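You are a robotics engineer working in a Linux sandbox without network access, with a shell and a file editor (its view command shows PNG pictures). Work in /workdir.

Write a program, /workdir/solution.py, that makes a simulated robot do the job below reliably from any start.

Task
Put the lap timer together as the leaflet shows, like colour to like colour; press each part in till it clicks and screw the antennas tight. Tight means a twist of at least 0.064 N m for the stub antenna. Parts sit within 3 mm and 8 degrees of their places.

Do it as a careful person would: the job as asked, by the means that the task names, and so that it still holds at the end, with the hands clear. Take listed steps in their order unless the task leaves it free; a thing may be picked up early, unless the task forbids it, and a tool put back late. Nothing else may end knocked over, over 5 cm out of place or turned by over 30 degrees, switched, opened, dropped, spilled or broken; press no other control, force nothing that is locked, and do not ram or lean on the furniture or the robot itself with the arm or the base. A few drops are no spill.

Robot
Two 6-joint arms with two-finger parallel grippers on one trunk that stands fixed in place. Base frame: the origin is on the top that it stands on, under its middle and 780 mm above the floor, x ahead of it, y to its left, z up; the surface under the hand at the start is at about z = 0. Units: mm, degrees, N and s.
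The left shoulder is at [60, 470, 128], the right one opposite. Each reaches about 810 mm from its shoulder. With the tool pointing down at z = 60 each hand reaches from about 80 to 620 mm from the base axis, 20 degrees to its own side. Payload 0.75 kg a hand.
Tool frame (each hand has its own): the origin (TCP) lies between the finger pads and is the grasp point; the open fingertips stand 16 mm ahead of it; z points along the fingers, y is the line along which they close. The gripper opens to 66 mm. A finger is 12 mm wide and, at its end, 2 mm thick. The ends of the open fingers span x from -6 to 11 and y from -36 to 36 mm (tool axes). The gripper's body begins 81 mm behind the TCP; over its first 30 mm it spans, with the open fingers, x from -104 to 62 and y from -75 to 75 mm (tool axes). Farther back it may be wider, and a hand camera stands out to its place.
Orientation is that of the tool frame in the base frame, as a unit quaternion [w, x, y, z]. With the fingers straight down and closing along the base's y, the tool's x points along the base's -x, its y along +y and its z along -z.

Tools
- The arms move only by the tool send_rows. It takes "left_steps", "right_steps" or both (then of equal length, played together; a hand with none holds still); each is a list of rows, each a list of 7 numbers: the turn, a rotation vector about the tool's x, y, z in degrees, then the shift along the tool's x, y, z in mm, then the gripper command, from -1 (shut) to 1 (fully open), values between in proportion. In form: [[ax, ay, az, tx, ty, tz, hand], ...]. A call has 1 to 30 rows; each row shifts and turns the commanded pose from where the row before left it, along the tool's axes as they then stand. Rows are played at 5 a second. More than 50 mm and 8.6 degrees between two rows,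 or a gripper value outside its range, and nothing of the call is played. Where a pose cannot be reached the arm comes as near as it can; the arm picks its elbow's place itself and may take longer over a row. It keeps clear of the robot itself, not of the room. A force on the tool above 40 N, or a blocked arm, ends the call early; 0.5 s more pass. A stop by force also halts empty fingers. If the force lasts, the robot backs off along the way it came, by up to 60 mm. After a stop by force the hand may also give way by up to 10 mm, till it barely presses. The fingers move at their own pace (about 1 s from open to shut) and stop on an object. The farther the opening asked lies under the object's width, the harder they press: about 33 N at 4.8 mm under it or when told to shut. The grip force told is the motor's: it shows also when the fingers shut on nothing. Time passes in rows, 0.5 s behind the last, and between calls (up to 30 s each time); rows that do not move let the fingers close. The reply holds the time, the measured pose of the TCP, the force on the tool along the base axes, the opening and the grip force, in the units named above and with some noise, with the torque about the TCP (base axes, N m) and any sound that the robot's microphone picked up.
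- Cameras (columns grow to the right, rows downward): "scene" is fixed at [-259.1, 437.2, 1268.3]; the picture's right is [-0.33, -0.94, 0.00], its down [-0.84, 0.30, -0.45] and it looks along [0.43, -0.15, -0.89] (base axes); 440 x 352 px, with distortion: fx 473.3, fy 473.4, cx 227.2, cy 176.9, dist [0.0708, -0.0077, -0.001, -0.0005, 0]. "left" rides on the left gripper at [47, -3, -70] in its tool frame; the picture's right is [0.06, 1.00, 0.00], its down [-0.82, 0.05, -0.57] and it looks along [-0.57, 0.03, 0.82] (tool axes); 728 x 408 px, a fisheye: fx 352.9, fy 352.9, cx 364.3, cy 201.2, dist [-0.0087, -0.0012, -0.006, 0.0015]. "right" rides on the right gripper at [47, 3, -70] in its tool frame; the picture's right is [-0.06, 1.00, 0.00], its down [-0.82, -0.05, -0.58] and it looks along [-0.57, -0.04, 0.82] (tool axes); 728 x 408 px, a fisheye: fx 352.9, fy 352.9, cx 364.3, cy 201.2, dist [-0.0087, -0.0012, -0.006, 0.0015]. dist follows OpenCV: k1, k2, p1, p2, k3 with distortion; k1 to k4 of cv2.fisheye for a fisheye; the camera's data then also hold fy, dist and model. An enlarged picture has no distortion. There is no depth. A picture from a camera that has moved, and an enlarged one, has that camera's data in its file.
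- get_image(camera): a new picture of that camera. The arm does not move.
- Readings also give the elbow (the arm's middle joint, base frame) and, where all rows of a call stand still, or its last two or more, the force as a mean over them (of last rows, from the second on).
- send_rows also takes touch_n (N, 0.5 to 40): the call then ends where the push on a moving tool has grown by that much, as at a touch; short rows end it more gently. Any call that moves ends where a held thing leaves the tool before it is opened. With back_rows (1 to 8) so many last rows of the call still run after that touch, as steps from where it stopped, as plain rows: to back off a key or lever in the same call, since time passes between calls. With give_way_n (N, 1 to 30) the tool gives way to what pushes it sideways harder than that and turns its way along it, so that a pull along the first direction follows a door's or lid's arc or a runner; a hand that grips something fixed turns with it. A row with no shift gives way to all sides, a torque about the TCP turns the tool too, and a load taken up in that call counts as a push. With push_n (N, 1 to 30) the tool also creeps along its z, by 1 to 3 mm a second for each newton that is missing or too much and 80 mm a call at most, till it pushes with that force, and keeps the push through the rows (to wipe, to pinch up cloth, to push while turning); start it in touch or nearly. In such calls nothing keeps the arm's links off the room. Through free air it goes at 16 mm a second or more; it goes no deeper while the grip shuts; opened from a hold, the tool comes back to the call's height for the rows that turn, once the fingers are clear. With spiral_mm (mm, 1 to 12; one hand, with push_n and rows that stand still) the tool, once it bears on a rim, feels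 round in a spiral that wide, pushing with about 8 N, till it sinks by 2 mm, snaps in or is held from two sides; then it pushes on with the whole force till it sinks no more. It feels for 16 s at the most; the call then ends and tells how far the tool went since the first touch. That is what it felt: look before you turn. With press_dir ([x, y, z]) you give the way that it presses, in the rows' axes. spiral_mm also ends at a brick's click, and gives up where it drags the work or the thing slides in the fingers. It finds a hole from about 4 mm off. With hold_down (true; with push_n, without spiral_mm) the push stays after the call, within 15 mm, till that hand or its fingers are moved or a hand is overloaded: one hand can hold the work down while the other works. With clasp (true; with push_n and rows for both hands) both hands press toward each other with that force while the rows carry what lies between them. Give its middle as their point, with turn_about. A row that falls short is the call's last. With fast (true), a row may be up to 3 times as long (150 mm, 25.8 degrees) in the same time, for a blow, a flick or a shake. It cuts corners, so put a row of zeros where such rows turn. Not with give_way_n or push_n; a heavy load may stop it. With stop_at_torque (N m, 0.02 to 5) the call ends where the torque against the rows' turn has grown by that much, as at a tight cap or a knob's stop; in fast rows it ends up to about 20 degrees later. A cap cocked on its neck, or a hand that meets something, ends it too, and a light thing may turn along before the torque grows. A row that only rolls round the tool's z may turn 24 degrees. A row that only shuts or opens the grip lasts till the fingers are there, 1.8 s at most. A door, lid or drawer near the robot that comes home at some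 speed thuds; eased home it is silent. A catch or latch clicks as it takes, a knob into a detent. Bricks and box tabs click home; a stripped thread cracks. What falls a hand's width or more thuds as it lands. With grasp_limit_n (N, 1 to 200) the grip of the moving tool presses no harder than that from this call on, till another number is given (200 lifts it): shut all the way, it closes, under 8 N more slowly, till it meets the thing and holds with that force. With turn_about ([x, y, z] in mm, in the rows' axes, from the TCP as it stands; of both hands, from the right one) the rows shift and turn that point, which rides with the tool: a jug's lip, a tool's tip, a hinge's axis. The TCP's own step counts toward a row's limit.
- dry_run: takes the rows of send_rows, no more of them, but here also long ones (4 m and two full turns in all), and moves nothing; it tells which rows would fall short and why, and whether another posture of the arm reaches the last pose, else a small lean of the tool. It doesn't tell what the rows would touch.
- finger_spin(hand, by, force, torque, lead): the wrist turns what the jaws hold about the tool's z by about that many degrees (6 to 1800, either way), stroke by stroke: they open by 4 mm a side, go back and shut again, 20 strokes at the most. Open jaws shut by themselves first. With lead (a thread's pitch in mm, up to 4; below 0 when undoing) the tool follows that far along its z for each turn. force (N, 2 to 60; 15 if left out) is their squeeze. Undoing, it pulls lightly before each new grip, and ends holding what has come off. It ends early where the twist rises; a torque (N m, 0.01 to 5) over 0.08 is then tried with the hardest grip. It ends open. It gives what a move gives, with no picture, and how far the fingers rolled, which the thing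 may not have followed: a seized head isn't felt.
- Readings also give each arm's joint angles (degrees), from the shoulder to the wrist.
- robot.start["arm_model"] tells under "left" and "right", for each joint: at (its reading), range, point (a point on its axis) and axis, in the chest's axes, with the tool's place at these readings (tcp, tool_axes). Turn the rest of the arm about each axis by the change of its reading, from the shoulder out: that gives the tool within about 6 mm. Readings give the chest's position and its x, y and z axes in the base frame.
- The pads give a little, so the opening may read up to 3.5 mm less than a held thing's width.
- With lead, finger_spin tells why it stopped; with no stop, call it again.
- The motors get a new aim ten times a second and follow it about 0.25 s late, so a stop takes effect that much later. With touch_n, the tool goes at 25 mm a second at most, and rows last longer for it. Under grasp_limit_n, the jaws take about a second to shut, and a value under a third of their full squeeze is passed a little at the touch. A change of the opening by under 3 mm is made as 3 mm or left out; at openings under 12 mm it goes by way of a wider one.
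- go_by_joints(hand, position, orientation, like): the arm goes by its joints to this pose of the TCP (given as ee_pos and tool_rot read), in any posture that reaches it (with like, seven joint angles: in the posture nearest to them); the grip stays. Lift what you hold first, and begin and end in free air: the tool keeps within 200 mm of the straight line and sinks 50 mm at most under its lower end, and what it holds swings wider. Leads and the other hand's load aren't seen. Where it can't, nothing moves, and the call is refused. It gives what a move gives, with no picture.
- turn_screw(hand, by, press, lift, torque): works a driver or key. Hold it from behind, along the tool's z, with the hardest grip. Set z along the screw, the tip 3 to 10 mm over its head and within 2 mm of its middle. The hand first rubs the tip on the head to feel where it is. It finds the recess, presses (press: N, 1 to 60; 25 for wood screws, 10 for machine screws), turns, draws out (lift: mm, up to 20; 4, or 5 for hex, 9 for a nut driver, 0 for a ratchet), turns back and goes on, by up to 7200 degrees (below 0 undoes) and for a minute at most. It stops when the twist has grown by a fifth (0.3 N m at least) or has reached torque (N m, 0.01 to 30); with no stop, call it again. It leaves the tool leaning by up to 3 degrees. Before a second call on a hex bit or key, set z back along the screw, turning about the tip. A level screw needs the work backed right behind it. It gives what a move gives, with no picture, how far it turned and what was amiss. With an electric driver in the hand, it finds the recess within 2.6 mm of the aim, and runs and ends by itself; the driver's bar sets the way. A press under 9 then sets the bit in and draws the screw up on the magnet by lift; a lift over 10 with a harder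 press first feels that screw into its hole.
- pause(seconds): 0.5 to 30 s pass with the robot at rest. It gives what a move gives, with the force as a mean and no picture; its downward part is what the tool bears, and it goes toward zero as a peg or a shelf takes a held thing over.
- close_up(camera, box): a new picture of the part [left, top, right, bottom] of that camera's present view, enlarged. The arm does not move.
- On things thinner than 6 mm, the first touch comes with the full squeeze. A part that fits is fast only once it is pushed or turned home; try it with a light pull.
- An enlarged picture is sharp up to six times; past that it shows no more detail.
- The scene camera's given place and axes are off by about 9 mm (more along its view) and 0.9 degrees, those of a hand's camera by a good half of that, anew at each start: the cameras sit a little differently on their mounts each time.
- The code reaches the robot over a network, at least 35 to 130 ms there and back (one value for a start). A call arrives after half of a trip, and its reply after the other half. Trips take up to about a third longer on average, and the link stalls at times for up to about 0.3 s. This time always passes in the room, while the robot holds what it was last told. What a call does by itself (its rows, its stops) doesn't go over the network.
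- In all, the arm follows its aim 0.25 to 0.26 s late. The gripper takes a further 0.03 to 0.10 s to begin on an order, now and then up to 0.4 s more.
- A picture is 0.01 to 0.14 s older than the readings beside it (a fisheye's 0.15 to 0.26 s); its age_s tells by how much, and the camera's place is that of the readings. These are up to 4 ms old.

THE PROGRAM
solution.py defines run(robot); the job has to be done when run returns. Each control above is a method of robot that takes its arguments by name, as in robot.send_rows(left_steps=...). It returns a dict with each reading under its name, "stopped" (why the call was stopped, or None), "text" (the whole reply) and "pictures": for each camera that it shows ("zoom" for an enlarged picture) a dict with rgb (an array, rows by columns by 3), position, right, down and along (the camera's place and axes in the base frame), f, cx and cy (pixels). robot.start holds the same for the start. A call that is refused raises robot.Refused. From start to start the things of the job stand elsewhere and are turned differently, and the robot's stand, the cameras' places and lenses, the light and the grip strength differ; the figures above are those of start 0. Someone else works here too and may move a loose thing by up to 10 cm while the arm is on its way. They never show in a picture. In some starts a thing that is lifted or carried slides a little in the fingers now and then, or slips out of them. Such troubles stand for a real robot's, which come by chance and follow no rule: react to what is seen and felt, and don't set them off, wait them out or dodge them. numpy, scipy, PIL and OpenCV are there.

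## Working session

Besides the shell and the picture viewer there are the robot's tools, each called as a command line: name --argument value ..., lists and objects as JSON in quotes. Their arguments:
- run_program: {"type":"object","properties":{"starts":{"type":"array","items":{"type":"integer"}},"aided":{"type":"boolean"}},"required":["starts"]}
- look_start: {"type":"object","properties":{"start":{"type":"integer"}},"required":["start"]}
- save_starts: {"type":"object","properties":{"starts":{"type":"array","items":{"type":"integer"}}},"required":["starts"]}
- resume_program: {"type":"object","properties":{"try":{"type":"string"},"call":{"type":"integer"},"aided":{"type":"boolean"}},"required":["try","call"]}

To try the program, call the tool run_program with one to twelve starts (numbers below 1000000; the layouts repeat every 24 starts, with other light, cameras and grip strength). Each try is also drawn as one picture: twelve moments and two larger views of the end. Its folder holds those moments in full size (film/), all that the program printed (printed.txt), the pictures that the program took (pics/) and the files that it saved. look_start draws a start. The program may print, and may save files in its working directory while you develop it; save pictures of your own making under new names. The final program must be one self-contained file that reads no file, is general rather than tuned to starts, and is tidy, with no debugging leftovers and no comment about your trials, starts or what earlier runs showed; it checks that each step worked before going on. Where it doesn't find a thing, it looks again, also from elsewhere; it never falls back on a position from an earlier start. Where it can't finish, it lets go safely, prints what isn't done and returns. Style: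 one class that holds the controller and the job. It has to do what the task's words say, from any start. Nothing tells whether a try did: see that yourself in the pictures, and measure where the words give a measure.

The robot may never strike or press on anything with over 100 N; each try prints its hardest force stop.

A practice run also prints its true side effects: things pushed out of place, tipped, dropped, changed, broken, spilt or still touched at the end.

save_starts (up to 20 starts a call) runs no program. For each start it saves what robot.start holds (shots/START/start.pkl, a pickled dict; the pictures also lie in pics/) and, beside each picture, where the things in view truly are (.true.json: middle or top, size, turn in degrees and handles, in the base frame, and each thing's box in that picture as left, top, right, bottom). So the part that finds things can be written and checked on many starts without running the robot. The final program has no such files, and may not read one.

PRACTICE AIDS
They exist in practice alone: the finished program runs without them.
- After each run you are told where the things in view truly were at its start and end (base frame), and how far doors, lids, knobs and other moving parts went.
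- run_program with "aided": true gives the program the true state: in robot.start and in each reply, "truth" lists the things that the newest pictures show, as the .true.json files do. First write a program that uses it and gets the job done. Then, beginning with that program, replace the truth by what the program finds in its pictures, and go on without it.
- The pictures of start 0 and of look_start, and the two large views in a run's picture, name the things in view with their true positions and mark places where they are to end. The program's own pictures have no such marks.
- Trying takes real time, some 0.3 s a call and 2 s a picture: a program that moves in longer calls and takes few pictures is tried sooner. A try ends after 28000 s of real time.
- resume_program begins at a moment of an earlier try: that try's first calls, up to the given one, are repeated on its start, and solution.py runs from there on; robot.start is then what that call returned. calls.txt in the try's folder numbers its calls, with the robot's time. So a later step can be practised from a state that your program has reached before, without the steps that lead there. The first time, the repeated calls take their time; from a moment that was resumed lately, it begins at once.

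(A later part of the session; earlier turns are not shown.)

run_program --starts '[16]' --aided true

```text
start 16: the program ran to its end; ended at 0 s after 4 calls; force stops 0; side effects: none; picture: runs/004_start16/film.png
truly, at the start (base frame, mm): red receiver card middle [182.0, 57.0, 24.0], turned -89.0 degrees; yellow receiver card middle [180.0, 149.0, 24.0], turned -89.0 degrees; green receiver card middle [183.0, 11.0, 24.0], turned -89.0 degrees; blue receiver card middle [181.0, 103.0, 24.0], turned -89.0 degrees; processor card middle [226.0, 123.0, 24.0], turned -89.0 degrees; round beeper middle [501.0, 73.0, 11.0], turned 114.0 degrees; purple cell middle [400.0, 153.0, 9.0], turned -101.0 degrees; purple cell middle [168.0, 212.0, 9.0], turned -167.0 degrees; timer hood middle [295.0, 548.0, 32.0], turned 81.0 degrees; stub antenna middle [340.0, 152.0, 39.0], turned -89.0 degrees; stub antenna middle [341.0, 106.0, 39.0], turned -89.0 degrees; stub antenna middle [342.0, 60.0, 39.0], turned -89.0 degrees; stub antenna middle [343.0, 14.0, 39.0], turned -89.0 degrees; timer parts rack middle [260.0, 81.0, 10.0], turned -89.0 degrees; timer leaflet middle [561.0, 336.0, 133.0], turned -82.0 degrees; timer base middle [297.0, 290.0, 18.0], turned -90.0 degrees
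truly, at the end (base frame, mm): red receiver card middle [182.0, 57.0, 24.0], turned -89.0 degrees; yellow receiver card middle [180.0, 149.0, 24.0], turned -89.0 degrees; green receiver card middle [183.0, 11.0, 24.0], turned -89.0 degrees; blue receiver card middle [181.0, 103.0, 24.0], turned -89.0 degrees; processor card middle [226.0, 123.0, 24.0], turned -89.0 degrees; round beeper middle [501.0, 73.0, 11.0], turned 114.0 degrees; purple cell middle [400.0, 153.0, 9.0], turned -101.0 degrees; purple cell middle [168.0, 212.0, 9.0], turned -167.0 degrees; timer hood middle [295.0, 548.0, 32.0], turned 81.0 degrees; stub antenna middle [340.0, 152.0, 39.0], turned -89.0 degrees; stub antenna middle [341.0, 106.0, 39.0], turned -89.0 degrees; stub antenna middle [342.0, 60.0, 39.0], turned -89.0 degrees; stub antenna middle [343.0, 14.0, 39.0], turned -89.0 degrees; timer parts rack middle [260.0, 81.0, 10.0], turned -89.0 degrees; timer leaflet middle [561.0, 336.0, 133.0], turned -82.0 degrees; timer base middle [297.0, 290.0, 18.0], turned -90.0 degrees
leaf {'position': array([-93. , 232.5, 979.7]), 'right': array([ 0.0193, -0.9998,  0.    ]), 'down': array([-0.9417, -0.0182, -0.336 ]), 'along': array([ 0.3359,  0.0065, -0.9419]), 'f': 881.9, 'cx': 293.6, 'cy': 361.0, 'age_s': 0.087, 'rgb': (351, 440, 3)} None ['stopped', 'text', '2.02 times; it has an f, cx and cy of its own', 'truth', 'pictures']
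base {'position': array([-93. , 232.5, 979.7]), 'right': array([ 0.0193, -0.9998,  0.    ]), 'down': array([-0.9417, -0.0182, -0.336 ]), 'along': array([ 0.3359,  0.0065, -0.9419]), 'f': 1921.2, 'cx': 273.1, 'cy': 249.1, 'age_s': 0.13, 'rgb': (351, 440, 3)} None ['stopped', 'text', '4.39 times; it has an f, cx and cy of its own', 'truth', 'pictures']
rack {'position': array([-93. , 232.5, 979.7]), 'right': array([ 0.0193, -0.9998,  0.    ]), 'down': array([-0.9417, -0.0182, -0.336 ]), 'along': array([ 0.3359,  0.0065, -0.9419]), 'f': 1464.4, 'cx': -22.7, 'cy': 173.2, 'age_s': 0.106, 'rgb': (351, 440, 3)} None ['stopped', 'text', '3.35 times; it has an f, cx and cy of its own', 'truth', 'pictures']
taken
```

```bash
cd /workdir && ls -R runs/004_start16 | head -40; cat runs/004_start16/calls.txt; cd runs/004_start16; python3 -c "
import cv2,numpy as np
ims=[cv2.resize(cv2.imread(n+'.png'),None,fx=1.5,fy=1.5,interpolation=cv2.INTER_CUBIC) for n in ['leaf','base','rack']]
cv2.imwrite('/workdir/v/a.png',np.hstack(ims))"
```

```text
runs/004_start16:
base.png
calls.txt
film
film.png
leaf.png
pics
printed.txt
rack.png
solution.py

runs/004_start16/film:
00_0s.png
01_0s.png
02_0s.png
03_0s.png
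04_0s.png
05_0s.png
06_0s.png
07_0s.png
08_0s.png
09_0s.png
10_0s.png
11_0s.png

runs/004_start16/pics:
000_left.json
000_left.png
000_right.json
000_right.png
000_scene.json
000_scene.png
001_zoom.json
001_zoom.png
002_zoom.json
002_zoom.png
003_zoom.json
003_zoom.png
004_left.json
004_left.png
1 0.1 s close_up
2 0.2 s close_up
3 0.3 s close_up
4 0.4 s get_image
```

View /workdir/v/a.png

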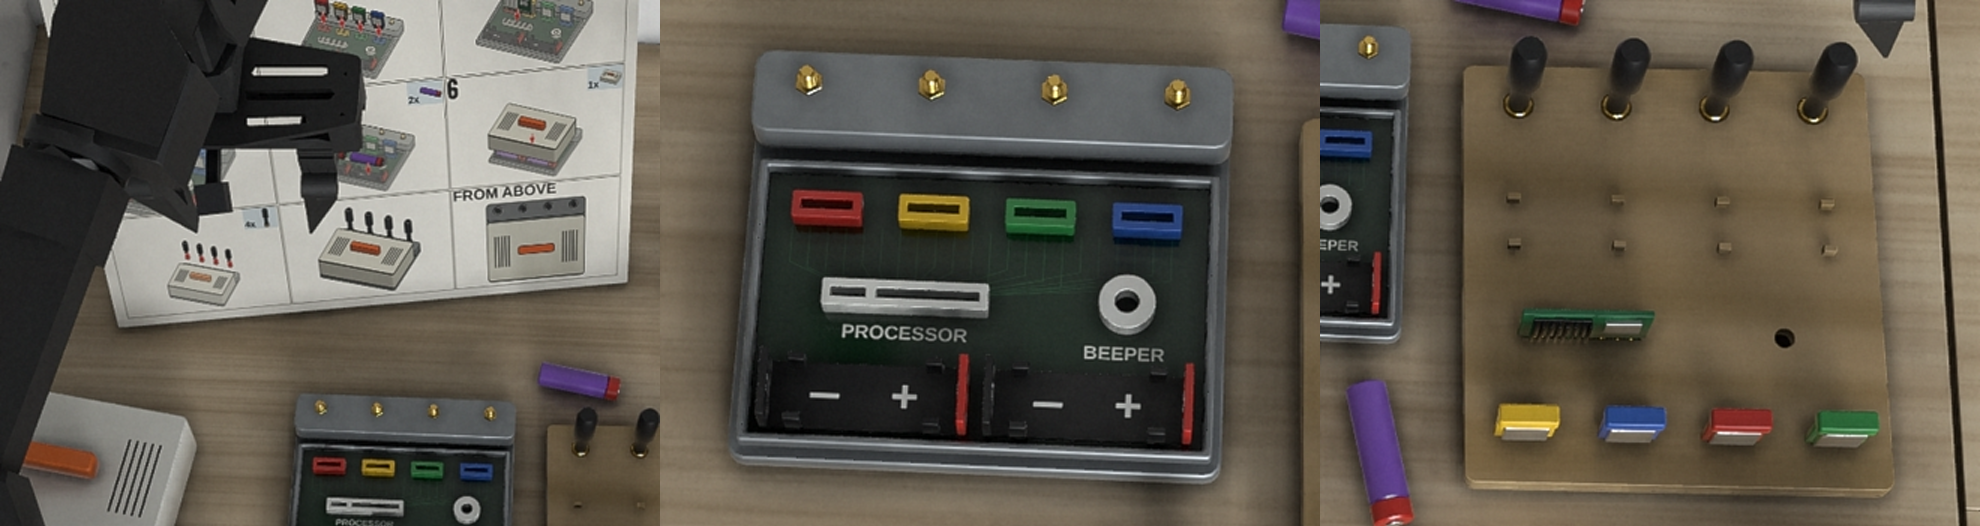

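```bash
cd /workdir && cat > solution.py <<'E'
import numpy as np, cv2
def run(robot):
    def z(cam,box,name):
        r=robot.close_up(camera=cam,box=box)
        p=r['pictures']['zoom']
        cv2.imwrite(name+'.png',p['rgb'][...,::-1])
        return p['rgb'][...,::-1]
    s=robot.start
    # move the left arm out of the way
    rows=[[0,0,0,20,15,0,1]]*6
    print(robot.send_rows(left_steps=rows)['text'])
    x0,y0,x1,y1=30,0,265,160
    ims=[]
    for j in range(3):
        row=[]
        for i in range(3):
            a=x0+i*(x1-x0)/3; b=y0+j*(y1-y0)/3
            row.append(z('scene',[a,b,a+(x1-x0)/3,b+(x1-x0)/3*0.8],f'l{i}{j}'))
        ims.append(np.hstack([r[:300] for r in row]))
    cv2.imwrite('all.png',np.vstack(ims))
E
```

```text
(no output)
```

run_program --starts '[2]'

```text
start 2: the program ran to its end; ended at 2 s after 10 calls; force stops 0; side effects: none; picture: runs/005_start2/film.png
truly, at the start (base frame, mm): red receiver card middle [184.0, 59.0, 24.0], turned -96.0 degrees; yellow receiver card middle [193.0, 151.0, 24.0], turned -96.0 degrees; green receiver card middle [179.0, 14.0, 24.0], turned -96.0 degrees; blue receiver card middle [188.0, 105.0, 24.0], turned -96.0 degrees; processor card middle [235.0, 120.0, 24.0], turned -96.0 degrees; round beeper middle [228.0, 28.0, 16.0], turned -96.0 degrees; purple cell middle [428.0, 7.0, 9.0], turned -37.0 degrees; purple cell middle [281.0, 25.0, 22.0], turned -96.0 degrees; timer hood middle [272.0, 541.0, 32.0], turned 7.0 degrees; stub antenna middle [352.0, 135.0, 39.0], turned -96.0 degrees; stub antenna middle [347.0, 89.0, 39.0], turned -96.0 degrees; stub antenna middle [343.0, 44.0, 39.0], turned -96.0 degrees; stub antenna middle [338.0, -2.0, 39.0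], turned -96.0 degrees; timer base middle [297.0, 290.0, 18.0], turned -90.0 degrees; timer leaflet middle [529.0, 360.0, 133.0], turned -93.0 degrees; timer parts rack middle [264.0, 75.0, 10.0], turned -96.0 degrees
truly, at the end (base frame, mm): red receiver card middle [184.0, 59.0, 24.0], turned -96.0 degrees; yellow receiver card middle [193.0, 151.0, 24.0], turned -96.0 degrees; green receiver card middle [179.0, 14.0, 24.0], turned -96.0 degrees; blue receiver card middle [188.0, 105.0, 24.0], turned -96.0 degrees; processor card middle [235.0, 120.0, 24.0], turned -96.0 degrees; round beeper middle [228.0, 28.0, 16.0], turned -96.0 degrees; purple cell middle [428.0, 7.0, 9.0], turned -37.0 degrees; purple cell middle [281.0, 25.0, 22.0], turned -96.0 degrees; timer hood middle [272.0, 541.0, 32.0], turned 7.0 degrees; stub antenna middle [352.0, 135.0, 39.0], turned -96.0 degrees; stub antenna middle [347.0, 89.0, 39.0], turned -96.0 degrees; stub antenna middle [343.0, 44.0, 39.0], turned -96.0 degrees; stub antenna middle [338.0, -2.0, 39.0], turned -96.0 degrees; timer base middle [297.0, 290.0, 18.0], turned -90.0 degrees; timer parts rack middle [264.0, 75.0, 10.0], turned -96.0 degrees; flight battery middle [367.0, -250.0, 19.0], turned -90.0 degrees
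time: 1.8
left_ee_pos: [219.5, 335.5, 219.2]
left_tool_rot: [-0.002, 0.002, 1.0, 0.001]
left_force: [3.6, -4.1, 2.9]
left_torque: [-0.18, -0.16, 0.03]
left_width: 65.9
left_gripper_force: 0.0
left_joint angles: [40.0, -28.5, 0.0, 118.7, 0.1, 90.0, 39.8]
left_elbow: [-9.0, 528.2, 420.2]
right_ee_pos: [348.6, -52.6, 213.8]
right_tool_rot: [-0.005, -0.001, 1.0, -0.008]
right_force: [-4.8, -7.5, -5.0]
right_torque: [0.14, -0.06, 0.04]
right_width: 65.9
right_gripper_force: 0.0
right_joint angles: [55.3, 34.8, 0.0, 41.1, 0.0, 105.2, 55.1]
right_elbow: [185.0, -288.9, 340.2]
left joints allow a turn about the tool's z of: [210.0, -130.0]
chest position: [0.0, -0.0, 128.0]
chest axes: [[1.0, 0.0, 0.0], [0.0, 1.0, 0.0], [0.0, 0.0, 1.0]]
```

View /workdir/runs/005_start2/all.png

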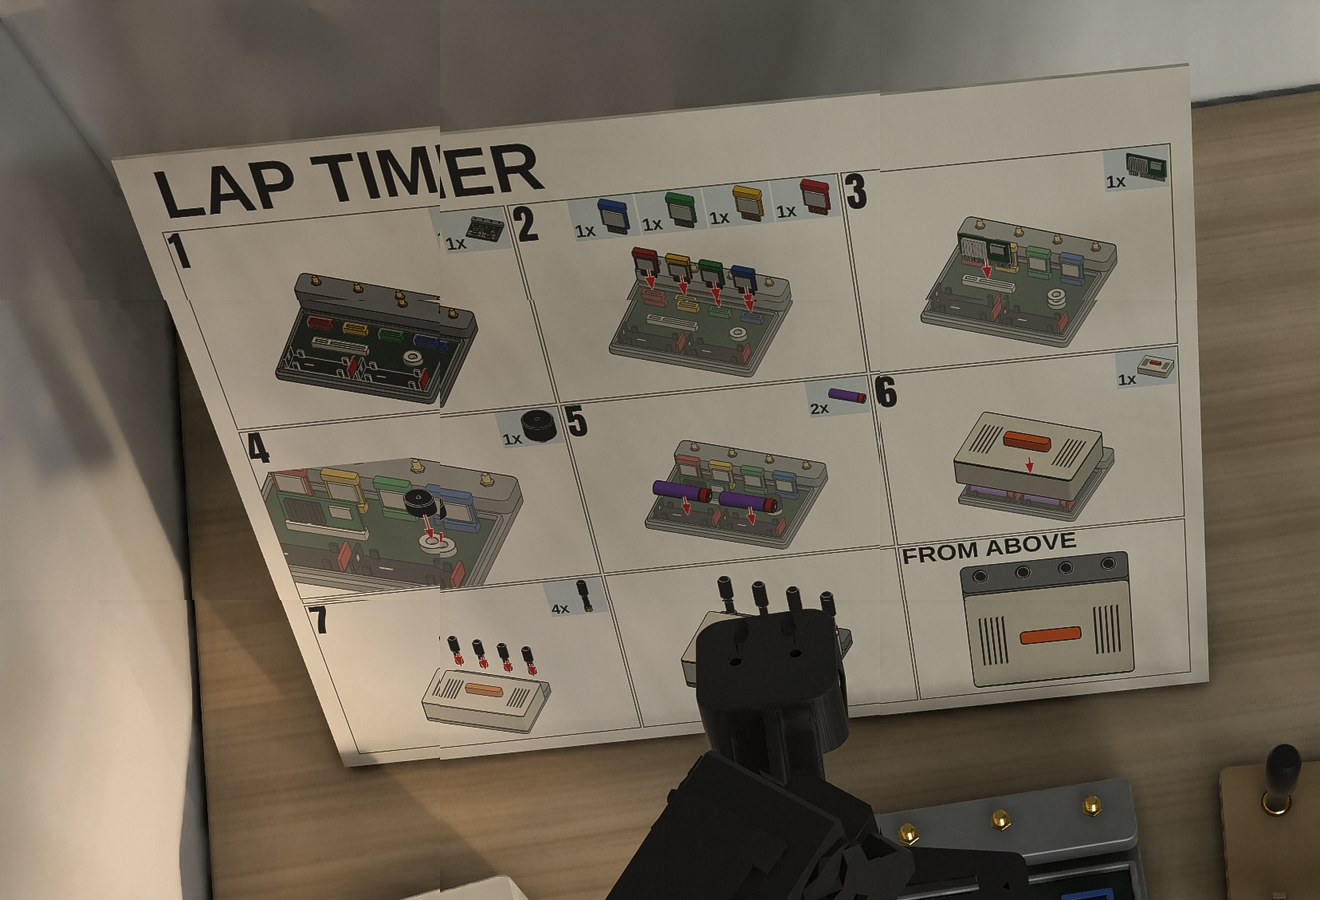

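```bash
cd /workdir && ls runs/005_start2/pics | head -30; cat runs/005_start2/calls.txt | head -3; python3 -c "
import pickle
d=pickle.load(open('shots/2/start.pkl','rb')); print(d['text'][:600])"
cat > solution.py <<'E'
import numpy as np, cv2, pickle, time
from scipy.spatial.transform import Rotation as Ro
def pose(r,h='left'):
    q=r[h+'_tool_rot']; return np.array(r[h+'_ee_pos'],float), Ro.from_quat([q[1],q[2],q[3],q[0]]).as_matrix()
DOWN=np.diag([-1.,1,-1])
def rz(a): return Ro.from_euler('z',a,degrees=True).as_matrix()
def ry(a): return Ro.from_euler('y',a,degrees=True).as_matrix()
def rx(a): return Ro.from_euler('x',a,degrees=True).as_matrix()
def run(robot):
    log=[]
    cp,cR=pose(robot.start)
    def go(p,R,g=1,step=30,hold=2,**kw):
        nonlocal cp,cR
        p=np.array(p,float)
        rv=Ro.from_matrix(cR.T@R).as_rotvec(degrees=True)
        n=int(max(1,np.ceil(np.linalg.norm(p-cp)/step),np.ceil(np.linalg.norm(rv)/7)))
        rows=[];Rk=cR
        for i in range(n):
            rows.append(list(rv/n)+list(Rk.T@(p-cp)/n)+[g]); Rk=Rk@Ro.from_rotvec(rv/n,degrees=True).as_matrix()
        rows+=[[0]*6+[g]]*hold
        t=time.time()
        r=robot.send_rows(left_steps=[[float(v) for v in x] for x in rows],**kw)
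        cp,cR=p,R
        mp,mR=pose(r)
        print('go',p,'err',(mp-p).round(1),Ro.from_matrix(mR@R.T).as_rotvec(degrees=True).round(2),r['left_force'],r['left_width'],r['stopped'],list(r['pictures']),'t',r['time'],round(time.time()-t,1))
        return r
    def pic(name,box=None):
        t=time.time()
        r=robot.get_image(camera='left') if box is None else robot.close_up(camera='left',box=box)
        p=list(r['pictures'].values())[0]
        log.append((name,p,r.get('truth'),last))
        cv2.imwrite(name+'.png',p['rgb'][...,::-1])
        print(name,{k:(np.round(v,3).tolist() if k not in('rgb','model') else 0) for k,v in p.items()},round(time.time()-t,1))
    last=go([290,290,200],DOWN); pic('b0')
    last=go([290,290,130],DOWN); pic('b1')
    last=go([290,290,70],DOWN); pic('b2')
    pic('b2z',[264,20,464,132])
    pic('b2z2',[50,20,250,132])
    for i in range(4): last=go(cp+[1,0,0],DOWN)
    for i in range(4): last=go(cp+[-1,0,0],DOWN)
    for i in range(4): last=go(cp+[0,1,0],DOWN)
    for i in range(4): last=go(cp+[0,0,1],DOWN)
    last=go([290,290,130],DOWN,g=-1); pic('b3')
    last=go([290,290,130],rz(90)@DOWN,g=1); pic('b4')
    last=go([290,290,130],rz(-90)@DOWN,g=1); pic('b5')
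    last=go([200,90,130],DOWN,g=1); pic('r0')
    last=go([180,110,75],DOWN,g=1); pic('r1')
    last=go([180,110,95],ry(-20)@DOWN,g=1); pic('r2')
    last=go([300,80,120],DOWN,g=1); pic('r3')
    last=go([200,90,120],rz(-90)@DOWN,g=1); pic('r4')
    last=go([200,200,130],DOWN,g=1);
    last=go([160,225,50],DOWN,g=1); pic('e0')
    pic('e0z',[264,40,464,152])
    last=go([250,300,150],DOWN,g=1)
    last=go([300,485,130],DOWN,g=1); pic('h0')
    pickle.dump(log,open('log.pkl','wb'))
E
```

```text
000_left.json
000_left.png
000_right.json
000_right.png
000_scene.json
000_scene.png
002_zoom.json
002_zoom.png
003_zoom.json
003_zoom.png
004_zoom.json
004_zoom.png
005_zoom.json
005_zoom.png
006_zoom.json
006_zoom.png
007_zoom.json
007_zoom.png
008_zoom.json
008_zoom.png
009_zoom.json
009_zoom.png
010_zoom.json
010_zoom.png
1 1.8 s send_rows
2 1.8 s close_up
3 1.8 s close_up
time: 0.0
left_ee_pos: [335.9, 247.6, 214.8]
left_tool_rot: [-0.006, 0.002, 1.0, 0.004]
left_force: [0.1, -0.6, -0.4]
left_torque: [0.01, -0.03, -0.03]
left_width: 65.9
left_gripper_force: 0.0
left_joint angles: [38.8, -0.4, 0.0, 93.0, 0.1, 88.2, 38.6]
left_elbow: [105.0, 434.1, 428.0]
right_ee_pos: [348.9, -52.2, 213.5]
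right_tool_rot: [-0.004, -0.001, 1.0, -0.006]
right_force: [-1.3, -2.1, -1.3]
right_torque: [0.05, -0.07, -0.02]
right_width: 65.9
right_gripper_force: 0.0
right_joint angles: [55.3, 34.8, 0.0, 41.2, 0.0, 104.9, 55.1]
right_elbow: [185.0, -288.9, 341.0]
chest position: [0.0, -
```

run_program --starts '[3]' --aided true

```text
start 3: the program ran to its end; ended at 59 s after 47 calls; force stops 0; side effects: none; picture: runs/006_start3/film.png
truly, at the start (base frame, mm): red receiver card middle [193.0, 42.0, 24.0], turned -90.0 degrees; yellow receiver card middle [193.0, 134.0, 24.0], turned -90.0 degrees; green receiver card middle [193.0, -4.0, 24.0], turned -90.0 degrees; blue receiver card middle [193.0, 88.0, 24.0], turned -90.0 degrees; processor card middle [238.0, 107.0, 24.0], turned -90.0 degrees; round beeper middle [173.0, 225.0, 11.0], turned -142.0 degrees; purple cell middle [436.0, 25.0, 9.0], turned 46.0 degrees; purple cell middle [149.0, 311.0, 9.0], turned -76.0 degrees; timer hood middle [327.0, 485.0, 32.0], turned -167.0 degrees; stub antenna middle [353.0, 134.0, 39.0], turned -90.0 degrees; stub antenna middle [353.0, 88.0, 39.0], turned -90.0 degrees; stub antenna middle [353.0, 42.0, 39.0], turned -90.0 degrees; stub antenna middle [353.0, -4.0, 39.0], turned -90.0 degrees; timer parts rack middle [272.0, 65.0, 10.0], turned -90.0 degrees; timer base middle [297.0, 290.0, 18.0], turned -90.0 degrees; flight battery middle [367.0, -250.0, 19.0], turned -90.0 degrees
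truly, at the end (base frame, mm): red receiver card middle [193.0, 42.0, 24.0], turned -90.0 degrees; yellow receiver card middle [193.0, 134.0, 24.0], turned -90.0 degrees; green receiver card middle [193.0, -4.0, 24.0], turned -90.0 degrees; blue receiver card middle [193.0, 88.0, 24.0], turned -90.0 degrees; processor card middle [238.0, 107.0, 24.0], turned -90.0 degrees; round beeper middle [173.0, 225.0, 11.0], turned -142.0 degrees; purple cell middle [436.0, 25.0, 9.0], turned 46.0 degrees; purple cell middle [149.0, 311.0, 9.0], turned -76.0 degrees; timer hood middle [327.0, 485.0, 32.0], turned -167.0 degrees; stub antenna middle [353.0, 134.0, 39.0], turned -90.0 degrees; stub antenna middle [353.0, 88.0, 39.0], turned -90.0 degrees; stub antenna middle [353.0, 42.0, 39.0], turned -90.0 degrees; stub antenna middle [353.0, -4.0, 39.0], turned -90.0 degrees; timer base middle [297.0, 290.0, 18.0], turned -90.0 degrees; timer parts rack middle [272.0, 65.0, 10.0], turned -90.0 degrees; timer leaflet middle [560.0, 374.0, 133.0], turned -94.0 degrees
, 0.007], 'down': [0.816, 0.045, 0.577], 'along': [0.576, 0.041, -0.817], 'f': 352.9, 'cx': 364.3, 'cy': 201.2, 'fy': 352.9, 'dist': [-0.009, -0.001, -0.006, 0.002], 'model': 0, 'age_s': 0.215, 'rgb': 0} 2.3
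go [180. 110.  95.] err [  0.7   0.5 -15.4] [ 0.86 10.24  0.39] [1.6, -7.3, -1.0] 66.0 None [] t 42.7 1.3
r2 {'position': [123.3, 106.0, 140.4], 'right': [-0.064, 0.998, 0.004], 'down': [0.707, 0.042, 0.706], 'along': [0.704, 0.048, -0.708], 'f': 352.9, 'cx': 364.3, 'cy': 201.2, 'fy': 352.9, 'dist': [-0.009, -0.001, -0.006, 0.002], 'model': 0, 'age_s': 0.226, 'rgb': 0} 1.7
go [300.  80. 120.] err [  2.9   2.3 -30.8] [0.23 9.76 0.11] [-4.3, 6.9, -0.3] 66.0 None [] t 44.7 2.3
r3 {'position': [269.3, 78.6, 166.0], 'right': [-0.062, 0.998, 0.012], 'down': [0.902, 0.051, 0.429], 'along': [0.427, 0.037, -0.903], 'f': 352.9, 'cx': 364.3, 'cy': 201.2, 'fy': 352.9, 'dist': [-0.009, -0.001, -0.006, 0.002], 'model': 0, 'age_s': 0.243, 'rgb': 0} 1.7
go [200.  90. 120.] err [  6.2   1.2 -19.2] [ 0.97 10.07  0.16] [3.6, -8.0, 0.0] 66.0 None [] t 48.4 4.0
r4 {'position': [216.4, 136.9, 170.9], 'right': [0.983, 0.065, -0.173], 'down': [0.151, -0.825, 0.544], 'along': [-0.108, -0.561, -0.821], 'f': 352.9, 'cx': 364.3, 'cy': 201.2, 'fy': 352.9, 'dist': [-0.009, -0.001, -0.006, 0.002], 'model': 0, 'age_s': 0.239, 'rgb': 0} 2.7
go [200. 200. 130.] err [  5.2  -0.9 -15.5] [ 0.34 10.1  -0.57] [2.9, -5.8, -0.4] 66.0 None [] t 52.1 3.6
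go [160. 225.  50.] err [-6.2  1.3 -5.5] [ 0.23  9.76 -0.46] [2.5, -3.6, 0.3] 66.0 None [] t 53.8 2.0
e0 {'position': [120.2, 223.1, 121.4], 'right': [-0.053, 0.998, 0.012], 'down': [0.902, 0.043, 0.429], 'along': [0.428, 0.033, -0.903], 'f': 352.9, 'cx': 364.3, 'cy': 201.2, 'fy': 352.9, 'dist': [-0.009, -0.001, -0.006, 0.002], 'model': 0, 'age_s': 0.233, 'rgb': 0} 1.9
e0z {'position': [120.2, 223.2, 121.4], 'right': [-0.053, 0.998, 0.012], 'down': [0.902, 0.043, 0.429], 'along': [0.428, 0.033, -0.903], 'f': 1154.9, 'cx': 365.2, 'cy': 738.4, 'age_s': 0.246, 'rgb': 0} 1.4
go [250. 300. 150.] err [  6.9   0.4 -25.4] [ 0.   10.55 -0.11] [-0.7, -0.3, -3.2] 66.0 None [] t 56.2 2.6
go [300. 485. 130.] err [  0.   -2.  -32.2] [-0.69 10.44  0.  ] [-5.2, 0.0, 0.2] 66.0 None [] t 58.6 2.2
h0 {'position': [267.3, 481.0, 175.1], 'right': [-0.06, 0.998, -0.002], 'down': [0.908, 0.055, 0.416], 'along': [0.416, 0.023, -0.909], 'f': 352.9, 'cx': 364.3, 'cy': 201.2, 'fy': 352.9, 'dist': [-0.009, -0.001, -0.006, 0.002], 'model': 0, 'age_s': 0.233, 'rgb': 0} 1.6
```

```bash
cd /workdir; cut -c1-230 runs/006_start3/printed.txt | grep -v position
```

```text
go [290. 290. 200.] err [ 0.7 -1.3 -1.3] [ 0.23  0.46 -0.11] [3.9, -3.9, 2.3] 66.0 None [] t 2.0 2.6
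go [290. 290. 130.] err [-0.2 -0.5  3.8] [-0.34 -0.23 -0.23] [0.8, 0.5, 3.6] 66.0 None [] t 3.6 2.2
go [290. 290.  70.] err [-0.3 -0.8  3.8] [-0.34 -0.23 -0.23] [0.7, -0.2, 2.8] 66.0 None [] t 5.1 1.8
go [291. 290.  70.] err [-1.4 -0.6  3. ] [-0.34 -0.11 -0.23] [-0.5, 0.2, 1.7] 66.0 None [] t 6.6 1.4
go [292. 290.  70.] err [-2.3 -0.7  2.2] [-0.23  0.   -0.23] [-1.0, 0.1, 1.5] 66.0 None [] t 7.7 1.4
go [293. 290.  70.] err [-3.   0.1  1.1] [-0.11  0.11 -0.23] [-1.8, 1.3, 1.0] 66.0 None [] t 8.9 1.3
go [294. 290.  70.] err [-3.4  0.4  0.8] [-0.11  0.23 -0.11] [-3.4, 2.7, 1.1] 66.0 None [] t 10.1 1.3
go [293. 290.  70.] err [-2.2  0.3  0.9] [-0.11  0.11 -0.11] [-3.1, 1.6, 1.7] 66.0 None [] t 11.2 1.4
go [292. 290.  70.] err [-1.1  0.2  0.9] [-0.11  0.11 -0.11] [-0.2, 0.7, 0.9] 66.0 None [] t 12.4 1.8
go [291. 290.  70.] err [-0.2  0.   0.8] [-0.11  0.11 -0.11] [2.2, 0.0, 1.2] 66.0 None [] t 13.6 1.5
go [290. 290.  70.] err [ 0.7 -0.1  0.7] [-0.11  0.11 -0.11] [2.4, -1.7, 1.7] 66.0 None [] t 14.8 1.3
go [290. 291.  70.] err [-0.3 -0.5 -0.2] [ 0.    0.23 -0.11] [2.6, -1.4, 0.4] 66.0 None [] t 16.0 1.2
go [290. 292.  70.] err [-0.3 -1.4 -0.3] [ 0.    0.23 -0.11] [2.2, -2.8, -0.1] 66.0 None [] t 17.1 1.1
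go [290. 293.  70.] err [-0.6 -0.7 -1.1] [ 0.11  0.34 -0.11] [3.6, -2.8, -1.7] 66.0 None [] t 18.3 1.8
go [290. 294.  70.] err [-0.7 -1.6 -1.1] [ 0.11  0.34 -0.11] [4.3, -3.1, -0.4] 66.0 None [] t 19.5 1.2
go [290. 294.  71.] err [-0.8 -1.5 -2.1] [ 0.11  0.34 -0.11] [3.7, -3.6, -1.2] 66.0 None [] t 20.6 1.4
go [290. 294.  72.] err [-1.  -1.3 -2.7] [ 0.11  0.34 -0.11] [3.5, -2.9, -3.8] 66.0 None [] t 21.8 1.2
go [290. 294.  73.] err [-1.8 -0.9 -2.7] [ 0.11  0.34 -0.11] [3.1, -2.4, -3.7] 66.0 None [] t 23.0 1.4
go [290. 294.  74.] err [-2.2 -0.6 -3.2] [ 0.23  0.46 -0.11] [3.1, -2.5, -3.5] 66.0 None [] t 24.1 1.7
go [290. 290. 130.] err [-0.9  2.8 -4.9] [ 0.34  0.69 -0.23] [0.3, -0.4, -3.7] 0.0 None [] t 25.5 1.7
go [290. 290. 130.] err [-1.1  1.2 -3.8] [ 0.32  0.65 -0.32] [0.3, -0.7, -3.3] 66.0 None [] t 30.0 5.2
go [290. 290. 130.] err [-1.3  1.4 -2.3] [0.24 0.57 0.08] [0.8, -0.9, -1.9] 66.0 None [] t 36.3 6.3
go [200.  90. 130.] err [ 0.3  2.7 -0.1] [ 0.46 -0.11 -0.11] [-0.1, 2.1, -1.5] 66.0 None [] t 40.0 4.4
go [180. 110.  75.] err [ 1.6  0.2 -1.3] [ 0.46 -0.11  0.  ] [1.2, -4.2, 0.8] 66.0 None [] t 41.6 1.7
go [180. 110.  95.] err [  0.7   0.5 -15.4] [ 0.86 10.24  0.39] [1.6, -7.3, -1.0] 66.0 None [] t 42.7 1.3
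go [300.  80. 120.] err [  2.9   2.3 -30.8] [0.23 9.76 0.11] [-4.3, 6.9, -0.3] 66.0 None [] t 44.7 2.3
go [200.  90. 120.] err [  6.2   1.2 -19.2] [ 0.97 10.07  0.16] [3.6, -8.0, 0.0] 66.0 None [] t 48.4 4.0
go [200. 200. 130.] err [  5.2  -0.9 -15.5] [ 0.34 10.1  -0.57] [2.9, -5.8, -0.4] 66.0 None [] t 52.1 3.6
go [160. 225.  50.] err [-6.2  1.3 -5.5] [ 0.23  9.76 -0.46] [2.5, -3.6, 0.3] 66.0 None [] t 53.8 2.0
go [250. 300. 150.] err [  6.9   0.4 -25.4] [ 0.   10.55 -0.11] [-0.7, -0.3, -3.2] 66.0 None [] t 56.2 2.6
go [300. 485. 130.] err [  0.   -2.  -32.2] [-0.69 10.44  0.  ] [-5.2, 0.0, 0.2] 66.0 None [] t 58.6 2.2
```

```bash
cd /workdir && cat > mont.py <<'E'
import sys,cv2,numpy as np
def mont(files,cols=2,out='/workdir/v/a.png',scale=1.0):
    ims=[cv2.imread(f) if isinstance(f,str) else f for f in files]
    H=max(i.shape[0] for i in ims); W=max(i.shape[1] for i in ims)
    o=[]
    for f,i in zip(files,ims):
        c=np.zeros((H,W,3),np.uint8); c[:i.shape[0],:i.shape[1]]=i
        if isinstance(f,str): cv2.putText(c,f.split('/')[-1][:-4],(4,14),0,0.5,(0,255,255),1)
        o.append(c)
    while len(o)%cols: o.append(np.zeros_like(o[0]))
    m=np.vstack([np.hstack(o[k:k+cols]) for k in range(0,len(o),cols)])
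    if scale!=1: m=cv2.resize(m,None,fx=scale,fy=scale,interpolation=cv2.INTER_AREA if scale<1 else cv2.INTER_CUBIC)
    cv2.imwrite(out,m)
if __name__=='__main__':
    mont(sys.argv[3:],int(sys.argv[1]),scale=float(sys.argv[2]))
E
cd runs/006_start3; python3 ../../mont.py 2 1 b0.png b1.png b2.png b2z.png b3.png b4.png b5.png r0.png; cp ../../v/a.png ../../v/b.png;  python3 ../../mont.py 2 1 r1.png r2.png r3.png r4.png e0.png e0z.png h0.png
```

```text
(no output)
```

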